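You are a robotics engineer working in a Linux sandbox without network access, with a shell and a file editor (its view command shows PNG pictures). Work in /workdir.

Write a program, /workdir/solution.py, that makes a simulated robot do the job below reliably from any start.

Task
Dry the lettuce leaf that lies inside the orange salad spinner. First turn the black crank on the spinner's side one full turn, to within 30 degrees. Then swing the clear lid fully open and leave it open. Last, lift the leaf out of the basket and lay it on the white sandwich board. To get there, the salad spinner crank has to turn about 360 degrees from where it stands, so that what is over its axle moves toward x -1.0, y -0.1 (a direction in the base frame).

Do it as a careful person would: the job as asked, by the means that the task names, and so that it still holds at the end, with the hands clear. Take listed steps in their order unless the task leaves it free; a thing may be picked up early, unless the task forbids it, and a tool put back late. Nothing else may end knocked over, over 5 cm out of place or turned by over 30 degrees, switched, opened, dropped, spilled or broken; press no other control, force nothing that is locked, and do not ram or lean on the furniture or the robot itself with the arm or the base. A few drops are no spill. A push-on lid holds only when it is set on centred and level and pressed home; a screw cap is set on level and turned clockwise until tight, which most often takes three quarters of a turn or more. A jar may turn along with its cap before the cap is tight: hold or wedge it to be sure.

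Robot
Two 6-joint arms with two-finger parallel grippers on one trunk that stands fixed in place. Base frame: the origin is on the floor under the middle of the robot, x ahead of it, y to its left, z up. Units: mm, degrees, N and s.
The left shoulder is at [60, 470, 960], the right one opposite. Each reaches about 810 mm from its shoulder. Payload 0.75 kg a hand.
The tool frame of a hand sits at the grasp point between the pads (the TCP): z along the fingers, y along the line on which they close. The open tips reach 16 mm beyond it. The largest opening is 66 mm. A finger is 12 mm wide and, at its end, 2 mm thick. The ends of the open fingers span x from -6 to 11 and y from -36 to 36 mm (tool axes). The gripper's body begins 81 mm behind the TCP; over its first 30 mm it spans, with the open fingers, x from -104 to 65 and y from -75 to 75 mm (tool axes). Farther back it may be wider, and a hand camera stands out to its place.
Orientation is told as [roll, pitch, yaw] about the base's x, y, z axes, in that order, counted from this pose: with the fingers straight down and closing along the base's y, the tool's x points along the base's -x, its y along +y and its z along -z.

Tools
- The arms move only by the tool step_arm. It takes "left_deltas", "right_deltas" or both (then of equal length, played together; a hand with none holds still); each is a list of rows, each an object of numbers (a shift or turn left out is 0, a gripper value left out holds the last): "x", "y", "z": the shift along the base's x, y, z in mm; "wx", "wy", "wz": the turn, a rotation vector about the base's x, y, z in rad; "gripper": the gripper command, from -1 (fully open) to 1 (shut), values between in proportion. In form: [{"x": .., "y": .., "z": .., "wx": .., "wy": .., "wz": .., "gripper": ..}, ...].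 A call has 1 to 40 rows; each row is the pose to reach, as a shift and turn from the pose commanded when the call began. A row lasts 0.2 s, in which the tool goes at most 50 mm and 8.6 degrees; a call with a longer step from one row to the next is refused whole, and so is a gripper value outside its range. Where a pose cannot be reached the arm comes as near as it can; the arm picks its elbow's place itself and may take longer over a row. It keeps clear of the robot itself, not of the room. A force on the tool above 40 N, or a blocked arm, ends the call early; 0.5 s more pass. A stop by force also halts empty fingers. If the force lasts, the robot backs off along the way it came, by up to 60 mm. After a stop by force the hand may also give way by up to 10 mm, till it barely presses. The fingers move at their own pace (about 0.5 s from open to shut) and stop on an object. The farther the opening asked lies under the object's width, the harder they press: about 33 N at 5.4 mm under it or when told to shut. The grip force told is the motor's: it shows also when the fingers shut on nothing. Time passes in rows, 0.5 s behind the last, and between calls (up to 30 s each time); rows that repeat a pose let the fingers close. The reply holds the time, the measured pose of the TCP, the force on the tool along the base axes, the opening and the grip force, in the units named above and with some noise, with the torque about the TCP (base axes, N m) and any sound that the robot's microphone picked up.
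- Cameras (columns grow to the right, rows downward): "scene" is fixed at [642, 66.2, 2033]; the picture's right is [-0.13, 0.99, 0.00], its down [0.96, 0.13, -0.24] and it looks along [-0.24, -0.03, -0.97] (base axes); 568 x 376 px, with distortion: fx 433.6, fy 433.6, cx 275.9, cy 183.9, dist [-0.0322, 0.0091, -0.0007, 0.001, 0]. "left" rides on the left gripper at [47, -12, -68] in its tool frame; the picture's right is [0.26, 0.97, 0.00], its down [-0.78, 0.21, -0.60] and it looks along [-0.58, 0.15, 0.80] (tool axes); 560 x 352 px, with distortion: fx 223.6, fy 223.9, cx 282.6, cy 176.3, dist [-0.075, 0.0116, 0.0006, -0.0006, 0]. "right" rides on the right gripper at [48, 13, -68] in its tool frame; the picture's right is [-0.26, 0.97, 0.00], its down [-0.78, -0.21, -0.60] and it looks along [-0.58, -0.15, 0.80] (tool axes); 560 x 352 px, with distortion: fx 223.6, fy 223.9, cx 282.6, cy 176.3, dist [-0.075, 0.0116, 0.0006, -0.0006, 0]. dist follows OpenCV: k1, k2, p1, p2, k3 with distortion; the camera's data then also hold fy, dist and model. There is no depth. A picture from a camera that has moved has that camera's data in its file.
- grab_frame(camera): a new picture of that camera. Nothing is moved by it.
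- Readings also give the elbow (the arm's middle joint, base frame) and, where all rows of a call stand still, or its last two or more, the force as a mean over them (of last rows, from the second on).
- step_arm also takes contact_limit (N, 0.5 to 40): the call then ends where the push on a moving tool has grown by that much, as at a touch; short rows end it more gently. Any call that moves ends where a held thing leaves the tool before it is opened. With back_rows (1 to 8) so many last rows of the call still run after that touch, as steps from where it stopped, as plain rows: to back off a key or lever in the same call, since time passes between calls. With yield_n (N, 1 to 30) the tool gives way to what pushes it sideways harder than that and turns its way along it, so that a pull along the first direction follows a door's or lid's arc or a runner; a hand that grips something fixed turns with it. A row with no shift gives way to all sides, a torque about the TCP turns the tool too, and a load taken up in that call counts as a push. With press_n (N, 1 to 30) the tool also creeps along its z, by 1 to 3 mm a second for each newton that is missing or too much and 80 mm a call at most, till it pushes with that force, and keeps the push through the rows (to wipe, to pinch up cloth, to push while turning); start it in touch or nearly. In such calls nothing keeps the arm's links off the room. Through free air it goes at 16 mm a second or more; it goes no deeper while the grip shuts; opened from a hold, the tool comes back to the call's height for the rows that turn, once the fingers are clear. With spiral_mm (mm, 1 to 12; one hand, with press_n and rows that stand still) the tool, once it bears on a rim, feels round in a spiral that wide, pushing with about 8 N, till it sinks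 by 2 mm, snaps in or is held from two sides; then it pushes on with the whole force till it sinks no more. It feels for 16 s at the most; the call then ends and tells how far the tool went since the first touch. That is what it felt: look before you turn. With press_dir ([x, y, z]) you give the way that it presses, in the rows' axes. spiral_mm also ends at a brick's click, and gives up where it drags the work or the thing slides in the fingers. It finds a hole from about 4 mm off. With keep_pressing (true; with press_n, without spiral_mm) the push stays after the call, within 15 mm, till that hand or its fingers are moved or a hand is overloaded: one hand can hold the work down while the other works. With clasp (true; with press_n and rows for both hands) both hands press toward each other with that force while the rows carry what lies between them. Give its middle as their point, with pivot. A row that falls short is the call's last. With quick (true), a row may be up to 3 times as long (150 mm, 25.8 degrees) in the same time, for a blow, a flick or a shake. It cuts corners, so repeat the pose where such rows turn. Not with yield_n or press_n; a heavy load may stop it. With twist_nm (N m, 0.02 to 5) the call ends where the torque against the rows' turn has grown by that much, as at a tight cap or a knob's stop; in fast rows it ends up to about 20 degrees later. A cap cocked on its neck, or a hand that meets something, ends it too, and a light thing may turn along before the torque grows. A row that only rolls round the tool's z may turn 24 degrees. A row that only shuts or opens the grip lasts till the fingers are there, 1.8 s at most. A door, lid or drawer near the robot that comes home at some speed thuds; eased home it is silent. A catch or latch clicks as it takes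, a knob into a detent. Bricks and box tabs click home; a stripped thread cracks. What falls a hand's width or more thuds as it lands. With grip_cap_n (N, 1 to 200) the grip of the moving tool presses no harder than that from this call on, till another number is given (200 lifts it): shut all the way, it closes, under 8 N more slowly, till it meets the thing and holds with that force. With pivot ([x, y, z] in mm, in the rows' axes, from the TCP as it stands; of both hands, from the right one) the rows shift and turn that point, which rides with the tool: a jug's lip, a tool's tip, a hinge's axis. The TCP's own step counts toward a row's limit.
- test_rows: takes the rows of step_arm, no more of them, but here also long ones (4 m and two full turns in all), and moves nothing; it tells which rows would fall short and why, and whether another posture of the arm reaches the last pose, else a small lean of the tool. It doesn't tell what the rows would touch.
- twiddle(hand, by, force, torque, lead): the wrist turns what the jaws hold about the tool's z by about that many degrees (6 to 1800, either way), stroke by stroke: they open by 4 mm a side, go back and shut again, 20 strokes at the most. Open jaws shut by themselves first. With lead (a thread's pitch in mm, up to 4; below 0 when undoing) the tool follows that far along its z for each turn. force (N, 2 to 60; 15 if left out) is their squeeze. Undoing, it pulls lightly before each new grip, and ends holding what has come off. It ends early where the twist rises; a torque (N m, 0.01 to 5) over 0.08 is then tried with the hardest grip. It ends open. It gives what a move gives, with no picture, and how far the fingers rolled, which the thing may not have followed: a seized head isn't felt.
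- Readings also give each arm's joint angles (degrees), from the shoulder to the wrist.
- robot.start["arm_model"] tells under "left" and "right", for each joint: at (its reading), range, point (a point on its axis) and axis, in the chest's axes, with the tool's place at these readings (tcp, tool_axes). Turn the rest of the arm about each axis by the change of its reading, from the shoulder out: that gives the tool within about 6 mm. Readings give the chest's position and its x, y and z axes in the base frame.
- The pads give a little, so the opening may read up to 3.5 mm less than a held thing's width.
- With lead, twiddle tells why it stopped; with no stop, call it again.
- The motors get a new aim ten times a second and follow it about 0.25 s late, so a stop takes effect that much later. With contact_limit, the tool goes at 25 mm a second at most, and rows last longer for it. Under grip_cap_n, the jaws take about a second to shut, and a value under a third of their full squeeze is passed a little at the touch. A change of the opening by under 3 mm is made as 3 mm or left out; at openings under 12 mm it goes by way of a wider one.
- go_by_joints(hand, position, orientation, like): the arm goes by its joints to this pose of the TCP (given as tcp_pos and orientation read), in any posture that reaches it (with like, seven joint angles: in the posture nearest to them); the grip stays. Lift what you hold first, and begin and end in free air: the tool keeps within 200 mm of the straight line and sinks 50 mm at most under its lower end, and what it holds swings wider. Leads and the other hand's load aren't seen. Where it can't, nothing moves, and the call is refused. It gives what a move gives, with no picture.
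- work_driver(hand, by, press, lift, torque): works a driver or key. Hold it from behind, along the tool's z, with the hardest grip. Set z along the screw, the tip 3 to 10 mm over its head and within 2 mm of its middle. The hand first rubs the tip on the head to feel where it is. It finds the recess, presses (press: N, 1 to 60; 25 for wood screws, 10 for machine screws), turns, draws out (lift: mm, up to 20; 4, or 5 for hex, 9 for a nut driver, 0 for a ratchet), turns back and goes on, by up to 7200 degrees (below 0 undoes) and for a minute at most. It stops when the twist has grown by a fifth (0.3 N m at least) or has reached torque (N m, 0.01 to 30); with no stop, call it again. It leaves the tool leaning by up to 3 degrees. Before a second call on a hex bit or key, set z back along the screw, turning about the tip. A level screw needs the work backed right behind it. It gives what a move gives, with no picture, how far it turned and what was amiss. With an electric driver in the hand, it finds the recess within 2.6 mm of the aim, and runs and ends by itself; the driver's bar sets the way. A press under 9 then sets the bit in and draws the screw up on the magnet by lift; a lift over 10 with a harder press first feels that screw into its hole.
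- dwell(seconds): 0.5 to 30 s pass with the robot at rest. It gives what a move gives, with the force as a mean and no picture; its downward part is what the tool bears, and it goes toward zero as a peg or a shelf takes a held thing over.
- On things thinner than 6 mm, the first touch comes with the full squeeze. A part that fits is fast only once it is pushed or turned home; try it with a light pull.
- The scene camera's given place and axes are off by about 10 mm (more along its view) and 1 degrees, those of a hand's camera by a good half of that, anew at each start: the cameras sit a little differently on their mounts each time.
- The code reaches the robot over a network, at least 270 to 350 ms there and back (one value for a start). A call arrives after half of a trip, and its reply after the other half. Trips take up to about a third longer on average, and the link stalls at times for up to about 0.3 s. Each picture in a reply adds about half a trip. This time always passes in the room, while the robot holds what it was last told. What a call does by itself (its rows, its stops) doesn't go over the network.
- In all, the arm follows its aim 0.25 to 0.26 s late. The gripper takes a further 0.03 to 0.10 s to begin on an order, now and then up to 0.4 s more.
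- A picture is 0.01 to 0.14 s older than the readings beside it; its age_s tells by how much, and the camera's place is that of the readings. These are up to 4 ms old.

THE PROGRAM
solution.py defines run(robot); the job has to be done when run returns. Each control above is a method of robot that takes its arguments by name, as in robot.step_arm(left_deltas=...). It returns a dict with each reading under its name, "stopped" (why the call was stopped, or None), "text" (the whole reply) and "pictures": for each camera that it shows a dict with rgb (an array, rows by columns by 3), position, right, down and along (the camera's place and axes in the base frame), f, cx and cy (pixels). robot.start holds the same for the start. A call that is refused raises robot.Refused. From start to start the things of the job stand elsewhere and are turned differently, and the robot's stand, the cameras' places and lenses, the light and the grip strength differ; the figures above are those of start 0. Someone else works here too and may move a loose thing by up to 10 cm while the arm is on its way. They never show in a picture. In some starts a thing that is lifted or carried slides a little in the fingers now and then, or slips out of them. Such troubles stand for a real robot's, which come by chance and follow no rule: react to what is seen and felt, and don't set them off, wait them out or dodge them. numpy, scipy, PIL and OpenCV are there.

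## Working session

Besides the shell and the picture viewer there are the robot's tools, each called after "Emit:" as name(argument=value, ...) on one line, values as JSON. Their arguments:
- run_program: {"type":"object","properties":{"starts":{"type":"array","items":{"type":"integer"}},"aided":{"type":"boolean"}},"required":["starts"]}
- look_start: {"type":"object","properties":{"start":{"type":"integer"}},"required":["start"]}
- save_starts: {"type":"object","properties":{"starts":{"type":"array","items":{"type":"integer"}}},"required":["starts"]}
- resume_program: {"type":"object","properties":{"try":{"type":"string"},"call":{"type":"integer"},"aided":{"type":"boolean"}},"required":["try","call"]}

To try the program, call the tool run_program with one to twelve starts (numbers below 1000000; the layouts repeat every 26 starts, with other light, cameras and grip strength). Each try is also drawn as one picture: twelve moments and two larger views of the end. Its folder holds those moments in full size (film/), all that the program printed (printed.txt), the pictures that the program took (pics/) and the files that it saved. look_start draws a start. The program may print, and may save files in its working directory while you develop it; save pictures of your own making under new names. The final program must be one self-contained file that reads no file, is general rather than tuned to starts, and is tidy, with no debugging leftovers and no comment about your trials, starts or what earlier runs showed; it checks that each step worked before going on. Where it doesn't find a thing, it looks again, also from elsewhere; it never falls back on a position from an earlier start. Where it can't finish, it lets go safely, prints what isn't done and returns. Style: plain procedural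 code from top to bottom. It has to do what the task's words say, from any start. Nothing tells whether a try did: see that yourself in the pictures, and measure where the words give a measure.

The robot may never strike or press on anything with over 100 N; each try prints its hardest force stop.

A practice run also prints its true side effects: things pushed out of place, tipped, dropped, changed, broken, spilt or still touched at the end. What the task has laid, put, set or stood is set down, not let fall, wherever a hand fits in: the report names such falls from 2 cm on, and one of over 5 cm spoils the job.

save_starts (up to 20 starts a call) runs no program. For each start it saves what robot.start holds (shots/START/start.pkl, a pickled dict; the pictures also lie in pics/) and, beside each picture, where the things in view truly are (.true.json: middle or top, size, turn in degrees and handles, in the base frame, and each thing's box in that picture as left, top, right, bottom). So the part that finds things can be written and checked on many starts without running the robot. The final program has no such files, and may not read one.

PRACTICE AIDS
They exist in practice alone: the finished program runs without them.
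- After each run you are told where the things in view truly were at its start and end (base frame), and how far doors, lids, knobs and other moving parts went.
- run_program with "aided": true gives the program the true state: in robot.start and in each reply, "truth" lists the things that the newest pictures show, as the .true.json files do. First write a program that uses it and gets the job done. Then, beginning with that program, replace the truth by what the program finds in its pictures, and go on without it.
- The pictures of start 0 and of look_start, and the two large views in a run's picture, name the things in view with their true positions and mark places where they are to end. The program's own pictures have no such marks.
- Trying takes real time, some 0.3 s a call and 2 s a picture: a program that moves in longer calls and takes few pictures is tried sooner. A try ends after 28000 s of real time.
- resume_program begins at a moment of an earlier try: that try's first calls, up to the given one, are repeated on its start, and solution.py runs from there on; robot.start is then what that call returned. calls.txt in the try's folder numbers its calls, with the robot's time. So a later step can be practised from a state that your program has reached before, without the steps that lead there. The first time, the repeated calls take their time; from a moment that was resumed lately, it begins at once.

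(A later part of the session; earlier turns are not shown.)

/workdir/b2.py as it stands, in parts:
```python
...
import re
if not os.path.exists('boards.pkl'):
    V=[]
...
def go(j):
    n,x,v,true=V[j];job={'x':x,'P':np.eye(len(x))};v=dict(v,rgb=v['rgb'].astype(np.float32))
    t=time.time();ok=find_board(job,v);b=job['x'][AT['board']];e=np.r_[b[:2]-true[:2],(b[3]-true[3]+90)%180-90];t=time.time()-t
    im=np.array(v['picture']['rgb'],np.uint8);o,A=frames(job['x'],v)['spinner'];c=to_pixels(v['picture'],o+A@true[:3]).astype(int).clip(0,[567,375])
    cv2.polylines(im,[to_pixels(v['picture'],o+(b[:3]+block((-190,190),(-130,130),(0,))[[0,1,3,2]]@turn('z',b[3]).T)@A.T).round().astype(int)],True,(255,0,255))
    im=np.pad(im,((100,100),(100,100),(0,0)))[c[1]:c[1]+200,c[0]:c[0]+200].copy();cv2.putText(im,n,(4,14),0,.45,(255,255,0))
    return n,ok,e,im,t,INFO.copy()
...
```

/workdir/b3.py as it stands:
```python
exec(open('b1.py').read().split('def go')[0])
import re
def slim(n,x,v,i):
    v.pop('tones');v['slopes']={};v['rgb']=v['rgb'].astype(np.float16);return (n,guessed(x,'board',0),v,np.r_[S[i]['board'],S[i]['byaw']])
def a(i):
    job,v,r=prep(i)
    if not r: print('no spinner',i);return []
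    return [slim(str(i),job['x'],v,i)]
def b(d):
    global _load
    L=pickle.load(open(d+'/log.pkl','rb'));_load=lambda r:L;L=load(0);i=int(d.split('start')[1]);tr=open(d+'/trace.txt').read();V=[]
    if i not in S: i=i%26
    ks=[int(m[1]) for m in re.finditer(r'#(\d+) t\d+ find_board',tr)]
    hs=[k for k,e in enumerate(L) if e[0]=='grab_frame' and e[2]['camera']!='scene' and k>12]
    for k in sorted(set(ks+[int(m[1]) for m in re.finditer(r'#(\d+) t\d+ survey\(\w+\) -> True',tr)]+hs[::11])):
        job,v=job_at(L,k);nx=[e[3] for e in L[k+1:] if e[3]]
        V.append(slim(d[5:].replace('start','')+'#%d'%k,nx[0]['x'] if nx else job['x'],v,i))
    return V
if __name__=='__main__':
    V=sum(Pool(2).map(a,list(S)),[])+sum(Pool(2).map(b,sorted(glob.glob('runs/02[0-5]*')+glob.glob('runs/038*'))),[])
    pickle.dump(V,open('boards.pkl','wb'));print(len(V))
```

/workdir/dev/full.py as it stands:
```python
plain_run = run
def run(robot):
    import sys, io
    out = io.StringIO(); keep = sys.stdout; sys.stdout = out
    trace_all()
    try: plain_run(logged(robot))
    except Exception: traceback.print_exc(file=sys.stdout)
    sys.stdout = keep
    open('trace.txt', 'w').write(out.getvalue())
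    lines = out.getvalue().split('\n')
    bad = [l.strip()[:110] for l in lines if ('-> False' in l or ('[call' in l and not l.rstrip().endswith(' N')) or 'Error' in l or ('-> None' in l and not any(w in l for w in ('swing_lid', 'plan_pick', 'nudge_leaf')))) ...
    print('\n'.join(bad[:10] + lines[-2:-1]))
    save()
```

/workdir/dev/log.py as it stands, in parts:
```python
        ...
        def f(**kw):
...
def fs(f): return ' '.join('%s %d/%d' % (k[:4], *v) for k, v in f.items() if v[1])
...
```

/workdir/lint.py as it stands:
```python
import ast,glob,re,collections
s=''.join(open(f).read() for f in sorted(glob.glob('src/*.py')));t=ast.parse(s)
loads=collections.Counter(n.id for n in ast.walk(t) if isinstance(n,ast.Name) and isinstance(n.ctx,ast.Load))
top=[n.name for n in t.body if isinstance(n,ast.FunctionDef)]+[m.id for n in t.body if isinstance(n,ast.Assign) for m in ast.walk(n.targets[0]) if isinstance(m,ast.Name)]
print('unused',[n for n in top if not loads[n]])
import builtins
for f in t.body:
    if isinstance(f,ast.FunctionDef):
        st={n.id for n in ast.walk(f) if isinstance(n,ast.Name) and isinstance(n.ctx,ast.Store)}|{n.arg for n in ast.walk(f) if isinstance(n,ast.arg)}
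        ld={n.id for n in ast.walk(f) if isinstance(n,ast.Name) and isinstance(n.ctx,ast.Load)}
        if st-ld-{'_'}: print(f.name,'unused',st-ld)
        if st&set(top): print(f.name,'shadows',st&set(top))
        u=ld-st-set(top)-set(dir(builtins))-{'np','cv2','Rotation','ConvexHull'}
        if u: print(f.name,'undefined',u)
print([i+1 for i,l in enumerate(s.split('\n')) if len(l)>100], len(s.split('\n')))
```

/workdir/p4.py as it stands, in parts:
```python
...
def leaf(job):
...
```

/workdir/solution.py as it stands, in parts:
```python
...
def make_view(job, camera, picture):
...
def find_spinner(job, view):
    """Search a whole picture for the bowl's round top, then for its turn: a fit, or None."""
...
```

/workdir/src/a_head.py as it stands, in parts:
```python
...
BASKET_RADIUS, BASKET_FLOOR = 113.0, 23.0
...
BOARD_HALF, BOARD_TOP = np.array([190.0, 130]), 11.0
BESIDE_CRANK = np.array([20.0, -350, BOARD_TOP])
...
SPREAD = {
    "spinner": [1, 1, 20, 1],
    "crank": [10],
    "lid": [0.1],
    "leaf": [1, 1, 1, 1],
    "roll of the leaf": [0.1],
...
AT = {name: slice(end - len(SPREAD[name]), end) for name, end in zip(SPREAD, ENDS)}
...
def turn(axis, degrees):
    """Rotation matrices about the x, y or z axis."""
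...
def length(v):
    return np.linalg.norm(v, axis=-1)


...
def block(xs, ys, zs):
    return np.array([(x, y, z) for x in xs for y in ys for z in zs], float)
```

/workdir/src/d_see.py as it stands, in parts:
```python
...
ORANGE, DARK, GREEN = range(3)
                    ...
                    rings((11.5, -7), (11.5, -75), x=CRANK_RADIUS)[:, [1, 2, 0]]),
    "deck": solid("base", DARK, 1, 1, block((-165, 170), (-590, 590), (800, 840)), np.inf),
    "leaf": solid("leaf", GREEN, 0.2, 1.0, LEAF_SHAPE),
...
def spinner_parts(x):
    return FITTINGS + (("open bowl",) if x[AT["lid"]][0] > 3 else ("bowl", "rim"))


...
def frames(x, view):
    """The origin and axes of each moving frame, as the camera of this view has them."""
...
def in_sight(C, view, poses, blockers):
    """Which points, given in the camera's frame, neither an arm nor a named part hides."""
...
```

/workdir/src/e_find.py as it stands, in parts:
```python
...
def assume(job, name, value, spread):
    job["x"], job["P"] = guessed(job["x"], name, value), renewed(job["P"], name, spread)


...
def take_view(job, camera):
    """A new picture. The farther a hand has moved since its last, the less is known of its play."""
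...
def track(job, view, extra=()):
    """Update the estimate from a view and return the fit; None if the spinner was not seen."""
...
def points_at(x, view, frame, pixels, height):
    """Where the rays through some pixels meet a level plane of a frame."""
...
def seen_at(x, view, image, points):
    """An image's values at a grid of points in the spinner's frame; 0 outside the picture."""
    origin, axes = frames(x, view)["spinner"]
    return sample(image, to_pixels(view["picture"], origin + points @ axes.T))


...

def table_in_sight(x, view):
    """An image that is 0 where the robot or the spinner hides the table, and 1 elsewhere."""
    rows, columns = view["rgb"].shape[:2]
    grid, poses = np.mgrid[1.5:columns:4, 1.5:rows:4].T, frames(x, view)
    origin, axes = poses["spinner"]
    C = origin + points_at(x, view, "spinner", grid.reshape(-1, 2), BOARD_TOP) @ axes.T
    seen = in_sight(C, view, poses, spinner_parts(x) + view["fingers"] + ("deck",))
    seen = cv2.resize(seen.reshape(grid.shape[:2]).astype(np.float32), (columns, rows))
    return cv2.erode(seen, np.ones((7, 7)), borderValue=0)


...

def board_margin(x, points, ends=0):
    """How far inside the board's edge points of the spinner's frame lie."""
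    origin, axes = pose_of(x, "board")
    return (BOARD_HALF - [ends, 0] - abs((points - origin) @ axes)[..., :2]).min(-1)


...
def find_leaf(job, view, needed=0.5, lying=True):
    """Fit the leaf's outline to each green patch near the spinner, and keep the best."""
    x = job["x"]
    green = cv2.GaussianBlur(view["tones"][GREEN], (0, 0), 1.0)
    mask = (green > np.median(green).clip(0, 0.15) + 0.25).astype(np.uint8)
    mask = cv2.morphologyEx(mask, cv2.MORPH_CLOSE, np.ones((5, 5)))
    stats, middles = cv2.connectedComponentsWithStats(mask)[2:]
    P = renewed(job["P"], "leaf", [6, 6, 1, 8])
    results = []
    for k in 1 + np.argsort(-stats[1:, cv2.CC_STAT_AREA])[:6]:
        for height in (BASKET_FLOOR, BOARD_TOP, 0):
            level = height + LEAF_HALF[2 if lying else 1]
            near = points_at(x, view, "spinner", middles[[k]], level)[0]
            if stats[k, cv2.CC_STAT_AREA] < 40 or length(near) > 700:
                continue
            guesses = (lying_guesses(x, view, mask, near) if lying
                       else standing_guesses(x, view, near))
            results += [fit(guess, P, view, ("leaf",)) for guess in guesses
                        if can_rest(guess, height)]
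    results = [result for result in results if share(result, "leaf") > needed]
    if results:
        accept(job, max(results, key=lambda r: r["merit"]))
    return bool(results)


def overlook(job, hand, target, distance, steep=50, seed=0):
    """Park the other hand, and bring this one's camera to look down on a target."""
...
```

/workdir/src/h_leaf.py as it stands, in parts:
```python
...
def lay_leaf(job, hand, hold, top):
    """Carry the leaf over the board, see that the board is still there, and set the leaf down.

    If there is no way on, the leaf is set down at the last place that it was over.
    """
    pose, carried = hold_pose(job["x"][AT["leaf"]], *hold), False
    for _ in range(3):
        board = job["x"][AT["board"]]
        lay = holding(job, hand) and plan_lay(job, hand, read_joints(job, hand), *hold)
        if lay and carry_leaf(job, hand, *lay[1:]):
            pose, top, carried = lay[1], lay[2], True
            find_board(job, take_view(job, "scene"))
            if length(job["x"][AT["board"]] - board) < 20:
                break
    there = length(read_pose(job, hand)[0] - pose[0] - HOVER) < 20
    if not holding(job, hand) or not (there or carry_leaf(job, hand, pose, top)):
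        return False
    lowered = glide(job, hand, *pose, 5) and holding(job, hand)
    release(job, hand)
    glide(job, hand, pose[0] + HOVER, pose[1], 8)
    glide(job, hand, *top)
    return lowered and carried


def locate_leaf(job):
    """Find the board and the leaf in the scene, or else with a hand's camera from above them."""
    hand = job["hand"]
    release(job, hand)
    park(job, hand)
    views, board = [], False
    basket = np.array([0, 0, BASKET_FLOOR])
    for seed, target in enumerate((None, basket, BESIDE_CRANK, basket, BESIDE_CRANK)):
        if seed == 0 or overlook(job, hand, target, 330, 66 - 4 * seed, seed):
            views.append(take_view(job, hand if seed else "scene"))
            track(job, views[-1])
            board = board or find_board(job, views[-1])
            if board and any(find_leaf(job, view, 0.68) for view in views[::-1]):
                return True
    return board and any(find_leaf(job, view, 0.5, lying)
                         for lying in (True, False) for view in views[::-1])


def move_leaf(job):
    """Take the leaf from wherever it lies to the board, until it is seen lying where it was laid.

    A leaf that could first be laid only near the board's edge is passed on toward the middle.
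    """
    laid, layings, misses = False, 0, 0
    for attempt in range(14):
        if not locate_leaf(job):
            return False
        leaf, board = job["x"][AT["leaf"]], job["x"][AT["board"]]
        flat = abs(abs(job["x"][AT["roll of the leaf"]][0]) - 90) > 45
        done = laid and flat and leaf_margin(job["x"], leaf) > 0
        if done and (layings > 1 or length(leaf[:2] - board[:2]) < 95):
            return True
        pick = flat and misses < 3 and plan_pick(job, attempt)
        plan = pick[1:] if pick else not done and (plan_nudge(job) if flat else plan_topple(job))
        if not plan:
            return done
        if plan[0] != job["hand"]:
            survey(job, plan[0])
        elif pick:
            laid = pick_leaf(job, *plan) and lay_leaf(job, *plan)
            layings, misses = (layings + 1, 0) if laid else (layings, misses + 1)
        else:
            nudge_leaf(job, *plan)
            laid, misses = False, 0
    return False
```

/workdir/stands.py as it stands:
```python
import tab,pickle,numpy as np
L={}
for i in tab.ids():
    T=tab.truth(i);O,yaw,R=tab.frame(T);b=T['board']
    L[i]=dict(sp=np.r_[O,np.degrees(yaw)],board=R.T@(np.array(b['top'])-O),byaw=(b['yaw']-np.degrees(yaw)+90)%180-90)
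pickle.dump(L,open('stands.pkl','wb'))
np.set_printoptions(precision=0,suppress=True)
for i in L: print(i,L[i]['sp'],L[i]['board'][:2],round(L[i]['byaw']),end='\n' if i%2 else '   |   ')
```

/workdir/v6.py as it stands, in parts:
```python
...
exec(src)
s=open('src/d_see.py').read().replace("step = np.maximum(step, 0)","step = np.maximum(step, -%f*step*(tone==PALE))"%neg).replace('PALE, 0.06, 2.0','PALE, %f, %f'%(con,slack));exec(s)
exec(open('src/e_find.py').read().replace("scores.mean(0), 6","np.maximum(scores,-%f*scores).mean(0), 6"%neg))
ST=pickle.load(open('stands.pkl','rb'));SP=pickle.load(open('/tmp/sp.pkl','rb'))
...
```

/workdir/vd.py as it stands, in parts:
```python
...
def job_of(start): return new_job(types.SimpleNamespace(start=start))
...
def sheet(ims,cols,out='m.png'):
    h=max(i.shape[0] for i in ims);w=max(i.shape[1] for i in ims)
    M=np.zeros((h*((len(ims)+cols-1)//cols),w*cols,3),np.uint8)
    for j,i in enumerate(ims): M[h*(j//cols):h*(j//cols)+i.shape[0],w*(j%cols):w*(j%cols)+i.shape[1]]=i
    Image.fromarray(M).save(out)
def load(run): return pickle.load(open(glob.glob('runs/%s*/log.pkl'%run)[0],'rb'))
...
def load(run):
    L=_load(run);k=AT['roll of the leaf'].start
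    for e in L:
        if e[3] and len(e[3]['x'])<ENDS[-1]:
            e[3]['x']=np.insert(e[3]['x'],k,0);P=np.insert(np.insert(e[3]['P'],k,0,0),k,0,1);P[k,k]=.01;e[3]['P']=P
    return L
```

View /workdir/m.png

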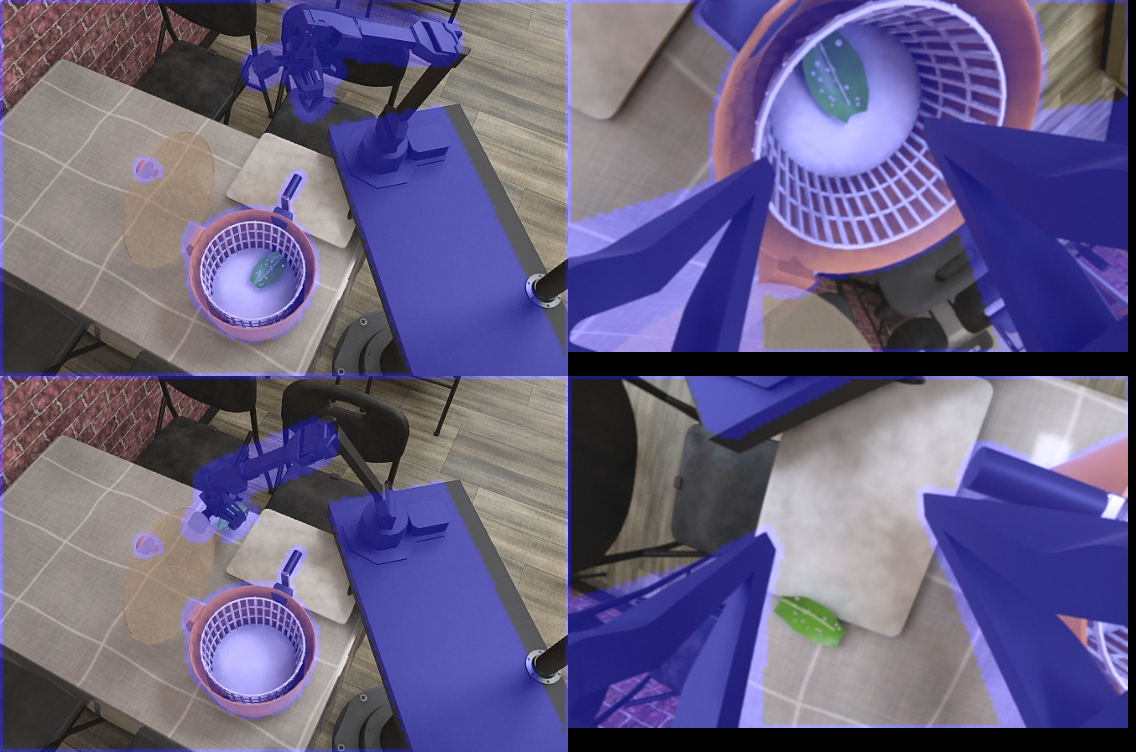

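```bash
cd /workdir && python3 - <<'EOF'
def rep(p,a,b):
    s=open(p).read();assert a in s,a;open(p,'w').write(s.replace(a,b))
rep('src/d_see.py','block((-165, 170), (-590, 590), (800, 840))','block((-215, 178), (-595, 595), (785, 845))')
EOF
cat > b4.py <<'EOF'
exec(open('b1.py').read().split('def go')[0])
V=pickle.load(open('boards.pkl','rb'))
def feats(colour, seen, long, wide):
    bright = colour.mean(2)
    ref=np.percentile(bright[seen>.5], 80) if (seen>.5).any() else 0
    dark = (bright < ref - 0.45) * seen
    slopes = np.gradient(colour, axis=(0, 1));F=[];E=0
    for axis, half, piece, whole in ((0, long, (13, 1), (2 * wide - 15, 1)),(1, wide, (1, 13), (1, 2 * long - 15))):
        steady = length(cv2.blur(slopes[axis], piece));rough = length(cv2.blur(abs(slopes[1 - axis]), piece))
        edge = steady**2 / (steady**2 + 4 * rough**2 + 0.007**2) * seen
        e,s=cv2.blur(edge,whole),cv2.blur(seen,whole);E=E+edge
        for sg in(1,-1): F+=[np.roll(e,sg*half,axis),np.roll(s,sg*half,axis)]
    B=(2*wide-5,2*long-5)
    return np.dstack(F+[cv2.blur(m.astype(np.float32),B) for m in (E,dark,seen,(bright-ref).clip(-.5,.2)*seen)])
def go(j):
    n,x,view,true=V[j];view=dict(view,rgb=view['rgb'].astype(np.float32));cell=5
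    image = np.dstack([np.log(view["rgb"] + 12), table_in_sight(x, view)])
    grid = np.moveaxis(np.mgrid[-420:421:cell, -280:281:cell, 0:1][..., 0], 0, -1)
    long, wide = (BOARD_HALF / cell).astype(int);inner = np.s_[long:-long, wide:-wide];P=[];F=[]
    for angle in np.arange(-30, 31, 1.5):
        points = BESIDE_CRANK + grid @ turn("z", angle).T;top = seen_at(x, view, image, points)
        F.append(feats(top[..., :3], top[..., 3], long, wide)[inner].reshape(-1,12));P.append(np.c_[points[inner].reshape(-1, 3), np.full(len(F[-1]), angle)])
    P=np.vstack(P);F=np.vstack(F);keep=set()
    for u,pen in ((.4,0),(.4,.3),(.2,.1),(.1,0),(.02,0)):
        s=np.sqrt(abs(F[:,0:8:2]+u*(1-F[:,1:8:2]))).mean(1)-(F[:,8]+F[:,9])/2-pen*(1-F[:,10]);keep|=set(np.argpartition(-s,700)[:700])
    keep=sorted(keep);e=P[keep]-true
    return n,view['camera'],F[keep],np.c_[e[:,:2],e[:,3]]
if __name__=='__main__': pickle.dump(Pool(2).map(go,range(len(V))),open('bf.pkl','wb'))
EOF
export OMP_NUM_THREADS=1 OPENBLAS_NUM_THREADS=1; time python3 b4.py
cat > b5.py <<'EOF'
import pickle,numpy as np,itertools
R=pickle.load(open('bf.pkl','rb'));sc=np.array([r[1]=='scene' for r in R]);out=[]
def ev(u,pen,w,br,mn):
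    S=[];E=[]
    for n,c,F,e in R:
        sd=np.sqrt(abs(F[:,0:8:2]+u*(1-F[:,1:8:2])))
        s=sd.mean(1)-(w*F[:,8]+.5*F[:,9])-pen*(1-F[:,10])+br*F[:,11]
        k=s.argmax();f=F[k];ok=min(max(f[0],f[2]),max(f[4],f[6]))>mn
        S.append(s[k]*ok);E.append(np.linalg.norm(e[k]*[1,1,2]))
    return np.array(S),np.array(E)
for p in itertools.product((.1,.2,.3,.4),(0,.15,.3),(.35,.5,.7),(0,.3,.6),(0,.3,.45)):
    S,E=ev(*p);th=np.sort(S[E>30])[-1];out.append((int(((S<=th+.02)&sc).sum()),int(((E>30)&sc).sum()),int(((E>15)&sc).sum()),int(((S>th+.02)&~sc).sum()),round(float(th),2),p))
print(sc.sum(),(~sc).sum())
for o in sorted(out)[:14]: print(o)
EOF
python3 b5.py
```

```text
379 195
(141, 22, 27, 8, 0.73, (0.4, 0, 0.7, 0.6, 0.45))
(141, 22, 27, 10, 0.73, (0.4, 0, 0.7, 0.6, 0.3))
(141, 22, 27, 11, 0.73, (0.4, 0, 0.7, 0.6, 0))
(142, 20, 25, 6, 0.73, (0.4, 0, 0.7, 0.3, 0.45))
(142, 20, 25, 7, 0.73, (0.4, 0, 0.7, 0.3, 0))
(142, 20, 25, 7, 0.73, (0.4, 0, 0.7, 0.3, 0.3))
(145, 19, 25, 2, 0.73, (0.3, 0, 0.7, 0.3, 0.45))
(145, 19, 25, 3, 0.73, (0.3, 0, 0.7, 0.3, 0))
(145, 19, 25, 3, 0.73, (0.3, 0, 0.7, 0.3, 0.3))
(145, 21, 26, 2, 0.73, (0.3, 0, 0.7, 0.6, 0.45))
(145, 21, 26, 3, 0.73, (0.3, 0, 0.7, 0.6, 0))
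(145, 21, 26, 3, 0.73, (0.3, 0, 0.7, 0.6, 0.3))
(147, 19, 25, 0, 0.73, (0.2, 0, 0.7, 0.3, 0))
(147, 19, 25, 0, 0.73, (0.2, 0, 0.7, 0.3, 0.3))
real	1m19.347s
user	2m30.280s
sys	0m4.527s
```

```bash
cd /workdir && cat > b6.py <<'EOF'
exec(open('b5.py').read().split('for p in iter')[0])
S,E=ev(.4,0.15,.5,.3,.3)
print([(R[k][0],R[k][1][0],round(float(S[k]),2),int(E[k])) for k in np.argsort(-S) if E[k]>20 and S[k]>.5])
EOF
python3 b6.py
```

```text
[('025_104#101', 's', 0.78, 35), ('025_104#75', 's', 0.77, 35), ('038_104#75', 's', 0.77, 35), ('025_78#94', 's', 0.77, 35), ('78', 's', 0.76, 35), ('025_104#127', 's', 0.74, 35), ('025_104#134', 's', 0.74, 35), ('025_104#122', 's', 0.74, 35), ('038_104#104', 's', 0.73, 35), ('038_104#99', 's', 0.73, 35), ('025_78#123', 's', 0.71, 40), ('025_78#115', 's', 0.71, 35), ('025_104#155', 's', 0.71, 35), ('038_104#92', 's', 0.7, 35), ('038_104#126', 's', 0.7, 35), ('022_19#54', 'l', 0.63, 22), ('025_107#68', 'l', 0.63, 26), ('020_0#57', 'l', 0.62, 35), ('021_86#57', 'l', 0.61, 31), ('020_5#55', 'r', 0.61, 235), ('038_104#57', 'l', 0.61, 30), ('025_104#57', 'l', 0.61, 30), ('038_112#59', 'r', 0.61, 189), ('022_7#70', 'l', 0.6, 49), ('023_23#107', 'r', 0.6, 214), ('020_5#65', 'r', 0.6, 99), ('021_5#67', 'r', 0.6, 89), ('020_34#57', 'l', 0.59, 133), ('021_66#99', 'l', 0.59, 228), ('038_123#14', 'l', 0.59, 224), ('021_2#67', 'l', 0.59, 195), ('024_0#19', 'l', 0.58, 70), ('023_20#68', 'l', 0.58, 230), ('022_2#66', 'l', 0.58, 194), ('022_11#14', 'r', 0.58, 228), ('021_34#15', 'l', 0.57, 38), ('020_34#15', 'l', 0.57, 39), ('025_78#120', 'r', 0.56, 41), ('038_75#89', 'r', 0.56, 236), ('024_0#77', 'l', 0.56, 156), ('025_104#131', 'r', 0.56, 40), ('038_112#14', 'r', 0.55, 220), ('022_8#55', 'r', 0.55, 174), ('038_104#112', 'r', 0.55, 33), ('021_34#68',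 'l', 0.55, 212), ('025_107#57', 'r', 0.55, 204), ('022_4#58', 'r', 0.54, 121)]
```

Emit:
save_starts(starts=[101,102,103,104,105,106,107,108,109,110])

```text
shots/101: start.pkl, pics/000_scene.true.json, pics/000_right.true.json, pics/000_left.true.json
shots/102: start.pkl, pics/000_scene.true.json, pics/000_right.true.json, pics/000_left.true.json
shots/103: start.pkl, pics/000_scene.true.json, pics/000_right.true.json, pics/000_left.true.json
shots/104: start.pkl, pics/000_scene.true.json, pics/000_right.true.json, pics/000_left.true.json
shots/105: start.pkl, pics/000_scene.true.json, pics/000_right.true.json, pics/000_left.true.json
shots/106: start.pkl, pics/000_scene.true.json, pics/000_right.true.json, pics/000_left.true.json
shots/107: start.pkl, pics/000_scene.true.json, pics/000_right.true.json, pics/000_left.true.json
shots/108: start.pkl, pics/000_scene.true.json, pics/000_right.true.json, pics/000_left.true.json
shots/109: start.pkl, pics/000_scene.true.json, pics/000_right.true.json, pics/000_left.true.json
shots/110: start.pkl, pics/000_scene.true.json, pics/000_right.true.json, pics/000_left.true.json
```

```bash
cd /workdir && python3 stands.py > /dev/null; cat > b7.py <<'EOF'
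exec(open('b1.py').read().split('def go')[0])
V={v[0]:v for v in pickle.load(open('boards.pkl','rb'))};ims=[]
for n in sys.argv[1:]:
    _,x,v,true=V[n];v=dict(v,rgb=v['rgb'].astype(np.float32))
    grid = np.moveaxis(np.mgrid[-200:201:1.5,-300:301:1.5, 0:1][..., 0], 0, -1)[...,[1,0,2]]
    P=true[:3]+grid@turn('z',true[3]).T;im=seen_at(x,v,np.array(v['picture']['rgb'],np.float32),P);im[...,2]+=60*(1-seen_at(x,v,table_in_sight(x,v),P));im=im.clip(0,255).astype(np.uint8)
    for a in (-190,190):
        for b in (-130,130): cv2.circle(im,(int((a+300)/1.5),int((b+200)/1.5)),2,(255,0,255),-1)
    cv2.putText(im,n,(4,14),0,.45,(255,255,0));ims.append(im)
sheet(ims,3)
EOF
python3 b7.py 78 '025_104#75' '025_78#120'
```

```text
(no output)
```

View /workdir/m.png

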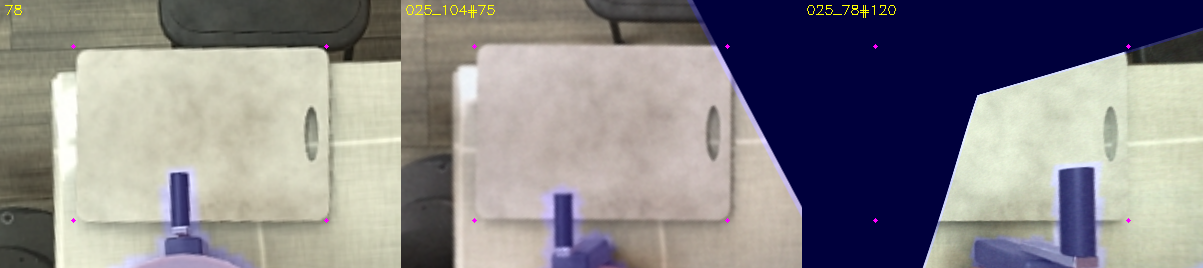

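```bash
cd /workdir && export OMP_NUM_THREADS=1 OPENBLAS_NUM_THREADS=1; python3 b3.py; python3 - <<'EOF'
s=open('b4.py').read()
s=s.replace("table_in_sight(x, view)])","table_in_sight(x, view)]);r,g,b=np.moveaxis(image[...,:3],-1,0);gr=cv2.GaussianBlur(g-(r+b)/2-np.maximum(r-g,0)*2,(0,0),1.);image[...,3]*=cv2.erode((gr<np.median(gr).clip(0,.15)+.25).astype(np.float32),np.ones((7,7)))")
s=s.replace("(bright-ref).clip(-.5,.2)*seen)])","(bright-ref).clip(-.5,.2)*seen)]+[cv2.blur(E.astype(np.float32),(2*wide-5,2*long-17))])").replace("reshape(-1,12)","reshape(-1,13)")
open('b4.py','w').write(s)
EOF
python3 b4.py; cat > b5.py <<'EOF'
import pickle,numpy as np,itertools
from multiprocessing import Pool
R=pickle.load(open('bf.pkl','rb'));sc=np.array([r[1]=='scene' for r in R])
def ev(u,pen,w,br,pw,col):
    S=[];E=[]
    for n,c,F,e in R:
        sd=abs(F[:,0:8:2]+u*(1-F[:,1:8:2]))**pw
        s=sd.mean(1)-(w*F[:,col]+.5*F[:,9])-pen*(1-F[:,10])+br*F[:,11]
        k=s.argmax();S.append(s[k]);E.append(np.linalg.norm(e[k]*[1,1,2]))
    return np.array(S),np.array(E)
def one(p):
    S,E=ev(*p);th=np.sort(S[E>45])[-1];g=S[sc&(E<45)]
    return (-round(float((np.percentile(g,5)-th)/(np.median(g)-th)),2),int((g<th+.02).sum()),int(((E>45)&sc).sum()),int(((E>15)&sc).sum()),int(((S>th+.02)&~sc).sum()),np.round([th,*np.percentile(g,[1,5,50])],2).tolist(),p)
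if __name__=='__main__':
    out=Pool(2).map(one,list(itertools.product((.1,.2,.3,.4),(0,.15,.3),(.35,.5,.8),(0,.3),(.5,1),(8,12))))
    for o in sorted(out)[:10]+sorted(out,key=lambda o:(o[3],o[0]))[:5]+sorted(o for o in out if o[-1][3]==0)[:5]: print(o)
EOF
python3 b5.py
```

```text
no spinner 150
584
(-0.45, 2, 2, 27, 17, [0.42, 0.46, 0.58, 0.78], (0.1, 0, 0.35, 0, 1, 12))
(-0.45, 3, 2, 27, 19, [0.4, 0.42, 0.56, 0.75], (0.1, 0, 0.5, 0, 1, 12))
(-0.45, 7, 1, 27, 16, [0.64, 0.64, 0.72, 0.82], (0.2, 0, 0.5, 0, 0.5, 8))
(-0.45, 7, 1, 31, 14, [0.66, 0.66, 0.74, 0.85], (0.2, 0, 0.35, 0, 0.5, 12))
(-0.45, 7, 1, 31, 17, [0.64, 0.63, 0.72, 0.82], (0.2, 0, 0.5, 0, 0.5, 12))
(-0.44, 2, 1, 22, 21, [0.45, 0.5, 0.6, 0.79], (0.2, 0, 0.35, 0, 1, 8))
(-0.44, 2, 2, 24, 17, [0.41, 0.46, 0.57, 0.78], (0.1, 0, 0.35, 0, 1, 8))
(-0.44, 2, 2, 24, 19, [0.39, 0.43, 0.55, 0.75], (0.1, 0, 0.5, 0, 1, 8))
(-0.44, 2, 2, 27, 19, [0.41, 0.45, 0.58, 0.78], (0.1, 0, 0.35, 0.3, 1, 12))
(-0.44, 3, 1, 26, 21, [0.46, 0.5, 0.6, 0.79], (0.2, 0, 0.35, 0, 1, 12))
(-0.04, 24, 0, 20, 17, [0.55, 0.5, 0.56, 0.71], (0.4, 0, 0.8, 0.3, 1, 8))
(-0.4, 3, 0, 21, 23, [0.37, 0.41, 0.49, 0.68], (0.3, 0.15, 0.8, 0, 1, 8))
(-0.39, 4, 0, 21, 21, [0.51, 0.54, 0.62, 0.79], (0.3, 0, 0.35, 0, 1, 8))
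(-0.37, 6, 0, 21, 21, [0.5, 0.51, 0.6, 0.76], (0.3, 0, 0.5, 0, 1, 8))
(-0.37, 2, 0, 21, 21, [0.45, 0.5, 0.56, 0.76], (0.4, 0.15, 0.5, 0, 1, 8))
(-0.45, 2, 2, 27, 17, [0.42, 0.46, 0.58, 0.78], (0.1, 0, 0.35, 0, 1, 12))
(-0.45, 3, 2, 27, 19, [0.4, 0.42, 0.56, 0.75], (0.1, 0, 0.5, 0, 1, 12))
(-0.45, 7, 1, 27, 16, [0.64, 0.64, 0.72, 0.82], (0.2, 0, 0.5, 0, 0.5, 8))
(-0.45, 7, 1, 31, 14, [0.66, 0.66, 0.74, 0.85], (0.2, 0, 0.35, 0, 0.5, 12))
(-0.45, 7, 1, 31, 17, [0.64, 0.63, 0.72, 0.82], (0.2, 0, 0.5, 0, 0.5, 12))
```

```bash
cd /workdir && python3 - <<'EOF'
def rep(p,a,b):
    s=open(p).read();assert a in s,a;open(p,'w').write(s.replace(a,b))
f='src/e_find.py'
s=open(f).read();old=s[s.index('def table_in_sight'):s.index('def board_margin')]
rep(f,old,'''def green_mask(view):
    green = cv2.GaussianBlur(view["tones"][GREEN], (0, 0), 1.0)
    mask = (green > np.median(green).clip(0, 0.15) + 0.25).astype(np.uint8)
    return cv2.morphologyEx(mask, cv2.MORPH_CLOSE, np.ones((5, 5)))


def table_image(x, view):
    """The picture's log colours, and a layer that is 0 where robot, spinner or leaf are in front."""
    rows, columns = view["rgb"].shape[:2]
    grid, poses = np.mgrid[1.5:columns:4, 1.5:rows:4].T, frames(x, view)
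    origin, axes = poses["spinner"]
    C = origin + points_at(x, view, "spinner", grid.reshape(-1, 2), BOARD_TOP) @ axes.T
    seen = in_sight(C, view, poses, spinner_parts(x) + view["fingers"] + ("deck",))
    seen = cv2.resize(seen.reshape(grid.shape[:2]).astype(np.float32), (columns, rows))
    seen = cv2.erode(seen * (1 - green_mask(view)), np.ones((7, 7)), borderValue=0)
    return np.dstack([np.log(view["rgb"] + 12), seen])


def table_marks(top):
    """Where a map of the table is seen, is dark, and has straight edges across x and across y."""
    colour, seen = top[..., :3], top[..., 3]
    bright = colour.mean(2)
    marks = [np.ones_like(seen), bright < np.percentile(np.r_[bright[seen > 0.5], 0], 80) - 0.45]
    slopes = np.gradient(colour, axis=(0, 1))
    for axis, piece in enumerate(((13, 1), (1, 13))):
        steady = length(cv2.blur(slopes[axis], piece))
        rough = length(cv2.blur(abs(slopes[1 - axis]), piece))
        marks.append(steady**2 / (steady**2 + 4 * rough**2 + 0.007**2))
    return np.array(marks) * seen


def board_scores(marks, long, wide):
    """How well each cell of a map is the middle of a plain, pale face with straight sides."""
    seen, dark, across_x, across_y = marks / np.maximum(marks[0], 1)
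    ends = cv2.blur(across_x + 0.25 * (1 - seen), (2 * wide - 15, 1))
    sides = cv2.blur(across_y + 0.25 * (1 - seen), (1, 2 * long - 15))
    flaws = cv2.blur(0.5 * dark + 0.35 * (across_x + across_y), (2 * wide - 5, 2 * long - 5))
    rim = sum(np.roll(ends, way * long, 0) + np.roll(sides, way * wide, 1) for way in (-1, 1))
    return rim / 4 - flaws


def find_board(job, views, needed=0.55):
    """Search maps of the table beside the crank, turned step by step, for the board."""
    x, cell = job["x"], 5
    images = [table_image(x, view) for view in views]
    grid = np.moveaxis(np.mgrid[-420:421:cell, -280:281:cell, 0:1][..., 0], 0, -1)
    long, wide = (BOARD_HALF / cell).astype(int)
    inner = np.s_[long:-long, wide:-wide]
    places, scores = [], []
    for angle in np.arange(-30, 31, 1.5):
        points = BESIDE_CRANK + grid @ turn("z", angle).T
        marks = sum(table_marks(seen_at(x, *pair, points)) for pair in zip(views, images))
        scores.append(board_scores(marks, long, wide)[inner].ravel())
        places.append(np.c_[points[inner].reshape(-1, 3), np.full(len(scores[-1]), angle)])
    places, scores = np.vstack(places), np.hstack(scores)
    k = np.argmax(scores + 0.05 * (length(places - x[AT["board"]]) < 10))
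    if scores[k] > needed:
        assume(job, "board", places[k], SPREAD["board"])
    return scores[k] > needed


''')
rep(f,"""The picture's log colours, and a layer that is 0 where robot, spinner or leaf are in front.""","""The picture's log colours, and a layer that is 0 at the robot, the spinner and the leaf.""")
rep(f,'''    green = cv2.GaussianBlur(view["tones"][GREEN], (0, 0), 1.0)
    mask = (green > np.median(green).clip(0, 0.15) + 0.25).astype(np.uint8)
    mask = cv2.morphologyEx(mask, cv2.MORPH_CLOSE, np.ones((5, 5)))
    stats''','''    stats''')
rep(f,'''    x = job["x"]
    stats''','''    x, mask = job["x"], green_mask(view)
    stats''')
f='src/h_leaf.py'
rep(f,'find_board(job, take_view(job, "scene"))','find_board(job, [take_view(job, "scene")])')
s=open(f).read();old=s[s.index('    views, board = [], False'):s.index('def move_leaf')]
rep(f,old,'''    basket = np.array([0, 0, BASKET_FLOOR])
    lookouts = [None, (basket, 330, 62), (BESIDE_CRANK, 420, 45), (BESIDE_CRANK, 330, 56),
                (basket, 330, 52), (BESIDE_CRANK, 360, 30)]
    views, board = [], False
    for seed, lookout in enumerate(lookouts):
        if not lookout or overlook(job, hand, *lookout, seed):
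            views.append(take_view(job, hand if lookout else "scene"))
            track(job, views[-1])
            board = board or find_board(job, views)
            if board and any(find_leaf(job, view, 0.68) for view in views[::-1]):
                return True
    if not board and not find_board(job, views, 0.42):
        return False
    return any(find_leaf(job, view, 0.5, lying) for lying in (True, False) for view in views[::-1])


''')
s=open('b2.py').read()
s=s[:s.index('if not os.path')]+s[s.index("V=pickle.load(open('boards.pkl','rb'))\nINFO"):]
s=s.replace("    t=time.time();ok=find_board(job,v)","    r,g,b=np.moveaxis(np.log(v['rgb']+12),-1,0);v['tones']=[0,0,g-(r+b)/2-np.maximum(r-g,0)*2]\n    t=time.time();ok=find_board(job,[v])")
s=s[:s.index("if __name__")]+'''if __name__=='__main__':
    R=Pool(2).map(go,range(len(V)));bad=[r for r,v in zip(R,V) if (not r[1] and v[2]['camera']=='scene') or (r[1] and length(r[2][:2])>15)]
    print([(r[0],bool(r[1]),int(length(r[2]))) for r in bad],R[0][4]);bad=[r for r in bad if not r[1] or not 30<length(r[2])<41]
    if bad: sheet([r[3] for r in bad[:12]],6)
'''
open('b2.py','w').write(s)
EOF
export OMP_NUM_THREADS=1 OPENBLAS_NUM_THREADS=1; python3 lint.py; python3 b2.py
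```

```text
unused ['run']
[] 1651
[('30', True, 15), ('91', False, 326), ('104', True, 35), ('112', False, 338), ('138', False, 338), ('160', True, 15), ('164', False, 338), ('169', False, 326), ('023_24#185', False, 326), ('025_104#75', True, 35), ('025_104#101', True, 35), ('025_104#122', True, 35), ('025_104#127', True, 35), ('025_104#134', True, 35), ('025_104#155', True, 35), ('025_30#87', True, 19), ('025_30#109', True, 19), ('025_78#94', True, 35), ('025_78#115', True, 40), ('025_78#123', True, 40), ('038_104#75', True, 35), ('038_104#92', True, 35), ('038_104#99', True, 35), ('038_104#104', True, 35), ('038_104#126', True, 35), ('038_112#111', False, 338), ('038_112#113', False, 338), ('038_112#119', False, 338), ('038_160#117', True, 15)] 0.27314090728759766
```

View /workdir/shots/150/pics/000_scene.png

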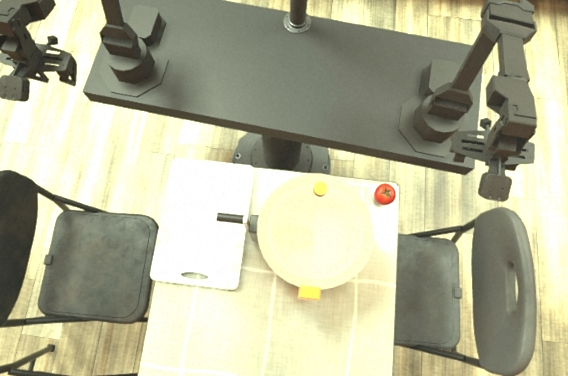

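```bash
cd /workdir && cat src/*.py dev/log.py dev/full.py > solution.py; python3 - <<'EOF'
exec(open('vd.py').read())
S=pickle.load(open('stands.pkl','rb'))
st=pickle.load(open('shots/150/start.pkl','rb'));job=job_of(st);v=make_view(job,'scene',st['pictures']['scene']);_f=fit
def fit(*a):
    r=_f(*a);print(r['x'][:4]-S[150]['sp'],fs(r['fits']));return r
find_spinner(job,v)
EOF
```

```text
[-5.9 -1.6 -6.8  1. ] knob 14/14 hing 15/18 gear 0/10 hand 9/16 bowl 18/49
[-5.8 -1.2 -7.   0.8] knob 14/14 hing 13/17 gear 0/10 hand 9/17 bowl 16/48
[-100.4 -730.4    0.1  112.5] knob 0/16 hing 0/21 gear 3/10 hand 2/16 bowl 7/61 rim 0/23
[ -98.2 -728.3    7.6   89.2] knob 0/15 hing 0/24 gear 6/11 hand 5/22 bowl 7/59 rim 0/18
[ 14.1 -14.6  -4.5   0.5] knob 14/14 hing 12/16 gear 1/10 hand 10/17 bowl 16/50
[ 38.3 -25.2   5.1 167.4] knob 0/15 hing 5/14 gear 0/13 hand 0/19 bowl 2/53
[  23.6 -288.9   17.8  -96.9] knob 1/16 hing 0/12 gear 0/10 hand 4/19 bowl 1/45
[  36.2 -294.2   14.3   68.2] knob 0/16 hing 3/21 gear 0/12 hand 7/23 bowl 1/48
[ 189.1 -531.5   15.8   67. ] knob 0/16 hing 4/25 gear 8/15 hand 0/23 bowl 5/44
[ 190.1 -534.1   11.6   67.9] knob 0/16 hing 3/25 gear 8/14 hand 0/24 bowl 5/42
```

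Emit:
run_program(starts=[150,112,138,91,169], aided=true)

```text
start 150: the program ran to its end; ended at 264 s after 120 calls; force stops 0; side effects: none; picture: runs/040_start150/film.png
truly, at the start (base frame, mm): salad spinner crank middle [486.0, -30.0, 928.0], turned to -0.0 degrees (shut 0.0, open 360.0); salad spinner lid middle [463.0, 178.0, 920.0], turned to -0.0 degrees (shut 0.0, open 100.0); lettuce leaf middle [471.0, 124.0, 770.0], turned 5.0 degrees; board top [477.0, -147.0, 751.0], turned 5.0 degrees; tomato middle [286.0, 372.0, 766.0], turned 5.0 degrees
truly, at the end (base frame, mm): salad spinner crank middle [487.0, -30.0, 928.0], turned to 358.6 degrees (shut 0.0, open 360.0); salad spinner lid middle [647.0, 195.0, 1085.0], turned to 98.7 degrees (shut 0.0, open 100.0); lettuce leaf middle [390.0, -120.0, 758.0], turned 25.0 degrees; board top [477.0, -147.0, 751.0], turned 5.0 degrees; tomato middle [286.0, 372.0, 766.0], turned 5.0 degrees
truly, parts that move: salad spinner crank turns from 0 (shut) to 360 (open) degrees: -0 at the start, -0 to 358.6 on the way, 358.6 at the end; salad spinner lid turns from 0 (shut) to 100 (open) degrees: -0 at the start, -0 to 98.7 on the way, 98.7 at the end; salad spinner basket turns from 0 (shut) to 360 (open) degrees: -0 at the start, -0 to 1792.8 on the way, 1792.8 at the end
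#1 t0 find_spinner(scene) -> None   [2.4s]
#2 t0 find_spinner(scene) -> None   [2.3s]
#30 t70 find_spinner(scene) -> None   [2.0s]
#76 t167 find_spinner(scene) -> None   [2.0s]
#79 t172 find_spinner(scene) -> None   [1.9s]
Done.

start 112: the program ran to its end; ended at 256 s after 112 calls; force stops 0; side effects: none; picture: runs/040_start112/film.png
truly, at the start (base frame, mm): salad spinner crank middle [354.0, -352.0, 936.0], turned to -0.0 degrees (shut 0.0, open 360.0); salad spinner lid middle [483.0, -188.0, 928.0], turned to -0.0 degrees (shut 0.0, open 100.0); lettuce leaf middle [451.0, -233.0, 778.0], turned -39.0 degrees; board top [289.0, -465.0, 759.0], turned 141.0 degrees; sandwich board middle [289.0, -465.0, 754.0], turned 141.0 degrees
truly, at the end (base frame, mm): salad spinner crank middle [354.0, -352.0, 936.0], turned to 359.5 degrees (shut 0.0, open 360.0); salad spinner lid middle [628.0, -306.0, 1093.0], turned to 99.5 degrees (shut 0.0, open 100.0); lettuce leaf middle [291.0, -471.0, 766.0], turned -149.0 degrees; board top [289.0, -465.0, 759.0], turned 141.0 degrees; sandwich board middle [289.0, -465.0, 754.0], turned 141.0 degrees
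truly, parts that move: salad spinner crank turns from 0 (shut) to 360 (open) degrees: -0 at the start, -0 to 359.7 on the way, 359.5 at the end; salad spinner lid turns from 0 (shut) to 100 (open) degrees: -0 at the start, -0 to 99.5 on the way, 99.5 at the end; salad spinner basket turns from 0 (shut) to 360 (open) degrees: -0 at the start, -0 to 1798.3 on the way, 1797.6 at the end
#86 t204 find_board() -> False  [0. 0. 0. 0.] [0.2s]
#104 t243 find_board() -> False  [  20. -335.   11.    0.] [0.2s]
Done.

start 138: the program ran to its end; ended at 216 s after 94 calls; force stops 0; side effects: none; picture: runs/040_start138/film.png
truly, at the start (base frame, mm): salad spinner crank middle [354.0, -352.0, 936.0], turned to -0.0 degrees (shut 0.0, open 360.0); salad spinner lid middle [483.0, -188.0, 928.0], turned to -0.0 degrees (shut 0.0, open 100.0); lettuce leaf middle [451.0, -233.0, 778.0], turned -39.0 degrees; board top [289.0, -465.0, 759.0], turned 141.0 degrees; sandwich board middle [289.0, -465.0, 754.0], turned 141.0 degrees
truly, at the end (base frame, mm): salad spinner crank middle [353.0, -352.0, 936.0], turned to 360.3 degrees (shut 0.0, open 360.0); salad spinner lid middle [628.0, -306.0, 1093.0], turned to 99.5 degrees (shut 0.0, open 100.0); lettuce leaf middle [298.0, -469.0, 766.0], turned -140.0 degrees; board top [289.0, -465.0, 759.0], turned 141.0 degrees; sandwich board middle [289.0, -465.0, 754.0], turned 141.0 degrees
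truly, parts that move: salad spinner crank turns from 0 (shut) to 360 (open) degrees: -0 at the start, -0 to 360.4 on the way, 360.3 at the end; salad spinner lid turns from 0 (shut) to 100 (open) degrees: -0 at the start, -0 to 99.5 on the way, 99.5 at the end; salad spinner basket turns from 0 (shut) to 360 (open) degrees: -0 at the start, -0 to 1802.2 on the way, 1801.4 at the end
#87 t204 find_board() -> False  [  20. -335.   11.    0.] [0.2s]
Done.

start 91: the program ran to its end; ended at 215 s after 95 calls; force stops 0; side effects: none; picture: runs/040_start91/film.png
truly, at the start (base frame, mm): salad spinner crank middle [490.0, -470.0, 939.0], turned to -0.0 degrees (shut 0.0, open 360.0); salad spinner lid middle [505.0, -262.0, 931.0], turned to -0.0 degrees (shut 0.0, open 100.0); lettuce leaf middle [503.0, -316.0, 781.0], turned -5.0 degrees; board top [460.0, -584.0, 762.0], turned -5.0 degrees; salad spinner middle [519.0, -275.0, 845.0], turned -95.0 degrees; sandwich board middle [460.0, -584.0, 757.0], turned -5.0 degrees
truly, at the end (base frame, mm): salad spinner crank middle [489.0, -470.0, 939.0], turned to 360.1 degrees (shut 0.0, open 360.0); salad spinner lid middle [689.0, -278.0, 1096.0], turned to 98.9 degrees (shut 0.0, open 100.0); lettuce leaf middle [418.0, -598.0, 769.0], turned -3.0 degrees; board top [460.0, -584.0, 762.0], turned -5.0 degrees; salad spinner middle [519.0, -276.0, 845.0], turned -95.0 degrees; sandwich board middle [460.0, -584.0, 757.0], turned -5.0 degrees
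truly, parts that move: salad spinner crank turns from 0 (shut) to 360 (open) degrees: -0 at the start, -0 to 360.2 on the way, 360.1 at the end; salad spinner lid turns from 0 (shut) to 100 (open) degrees: -0 at the start, -0 to 98.9 on the way, 98.9 at the end; salad spinner basket turns from 0 (shut) to 360 (open) degrees: -0 at the start, -0 to 1801 on the way, 1800.3 at the end
Done.

start 169: the program ran to its end; ended at 282 s after 133 calls; force stops 0; side effects: none; picture: runs/040_start169/film.png
truly, at the start (base frame, mm): salad spinner crank middle [411.0, -815.0, 947.0], turned to -0.0 degrees (shut 0.0, open 360.0); salad spinner lid middle [425.0, -606.0, 939.0], turned to -0.0 degrees (shut 0.0, open 100.0); lettuce leaf middle [424.0, -661.0, 789.0], turned -5.0 degrees; board top [381.0, -929.0, 770.0], turned -5.0 degrees; tomato middle [287.0, -384.0, 784.0], turned -5.0 degrees; salad spinner basket middle [428.0, -606.0, 815.0], turned to -0.0 degrees (shut 0.0, open 360.0); salad spinner middle [440.0, -620.0, 853.0], turned -95.0 degrees
truly, at the end (base frame, mm): salad spinner crank middle [408.0, -814.0, 947.0], turned to 360.6 degrees (shut 0.0, open 360.0); salad spinner lid middle [610.0, -623.0, 1104.0], turned to 99.3 degrees (shut 0.0, open 100.0); lettuce leaf middle [320.0, -946.0, 777.0], turned 1.0 degrees; board top [381.0, -929.0, 770.0], turned -5.0 degrees; tomato middle [287.0, -384.0, 784.0], turned -5.0 degrees; salad spinner basket middle [428.0, -606.0, 815.0], turned to 1803.2 degrees (shut 0.0, open 360.0); salad spinner middle [439.0, -620.0, 853.0], turned -95.0 degrees
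truly, parts that move: salad spinner crank turns from 0 (shut) to 360 (open) degrees: -0 at the start, -0 to 360.7 on the way, 360.6 at the end; salad spinner lid turns from 0 (shut) to 100 (open) degrees: -0 at the start, -0 to 99.3 on the way, 99.3 at the end; salad spinner basket turns from 0 (shut) to 360 (open) degrees: -0 at the start, -0.2 to 1803.3 on the way, 1803.2 at the end
#85 t180 find_board() -> False  [0. 0. 0. 0.] [0.2s]
#88 t184 find_board() -> False  [0. 0. 0. 0.] [0.3s]
#90 t188 find_board() -> False  [0. 0. 0. 0.] [0.6s]
#92 t192 find_leaf(right,0.7) -> False  cr 359.5 lid 99.4 | dsp [-7.2 -5.7 -0.9 -0.7] true cr 360.1 lid 99.3 [
#112 t240 find_board() -> False  [ -15. -325.   11.    0.] [0.2s]
#118 t253 find_board() -> False  [ -15. -325.   11.    0.] [0.2s]
#121 t257 find_board() -> False  [ -15. -325.   11.    0.] [0.3s]
#123 t260 find_board() -> False  [ -15. -325.   11.    0.] [0.6s]
#125 t264 find_board() -> False  [ -15. -325.   11.    0.] [0.7s]
#128 t268 find_board() -> False  [ -15. -325.   11.    0.] [0.9s]
Done.
```

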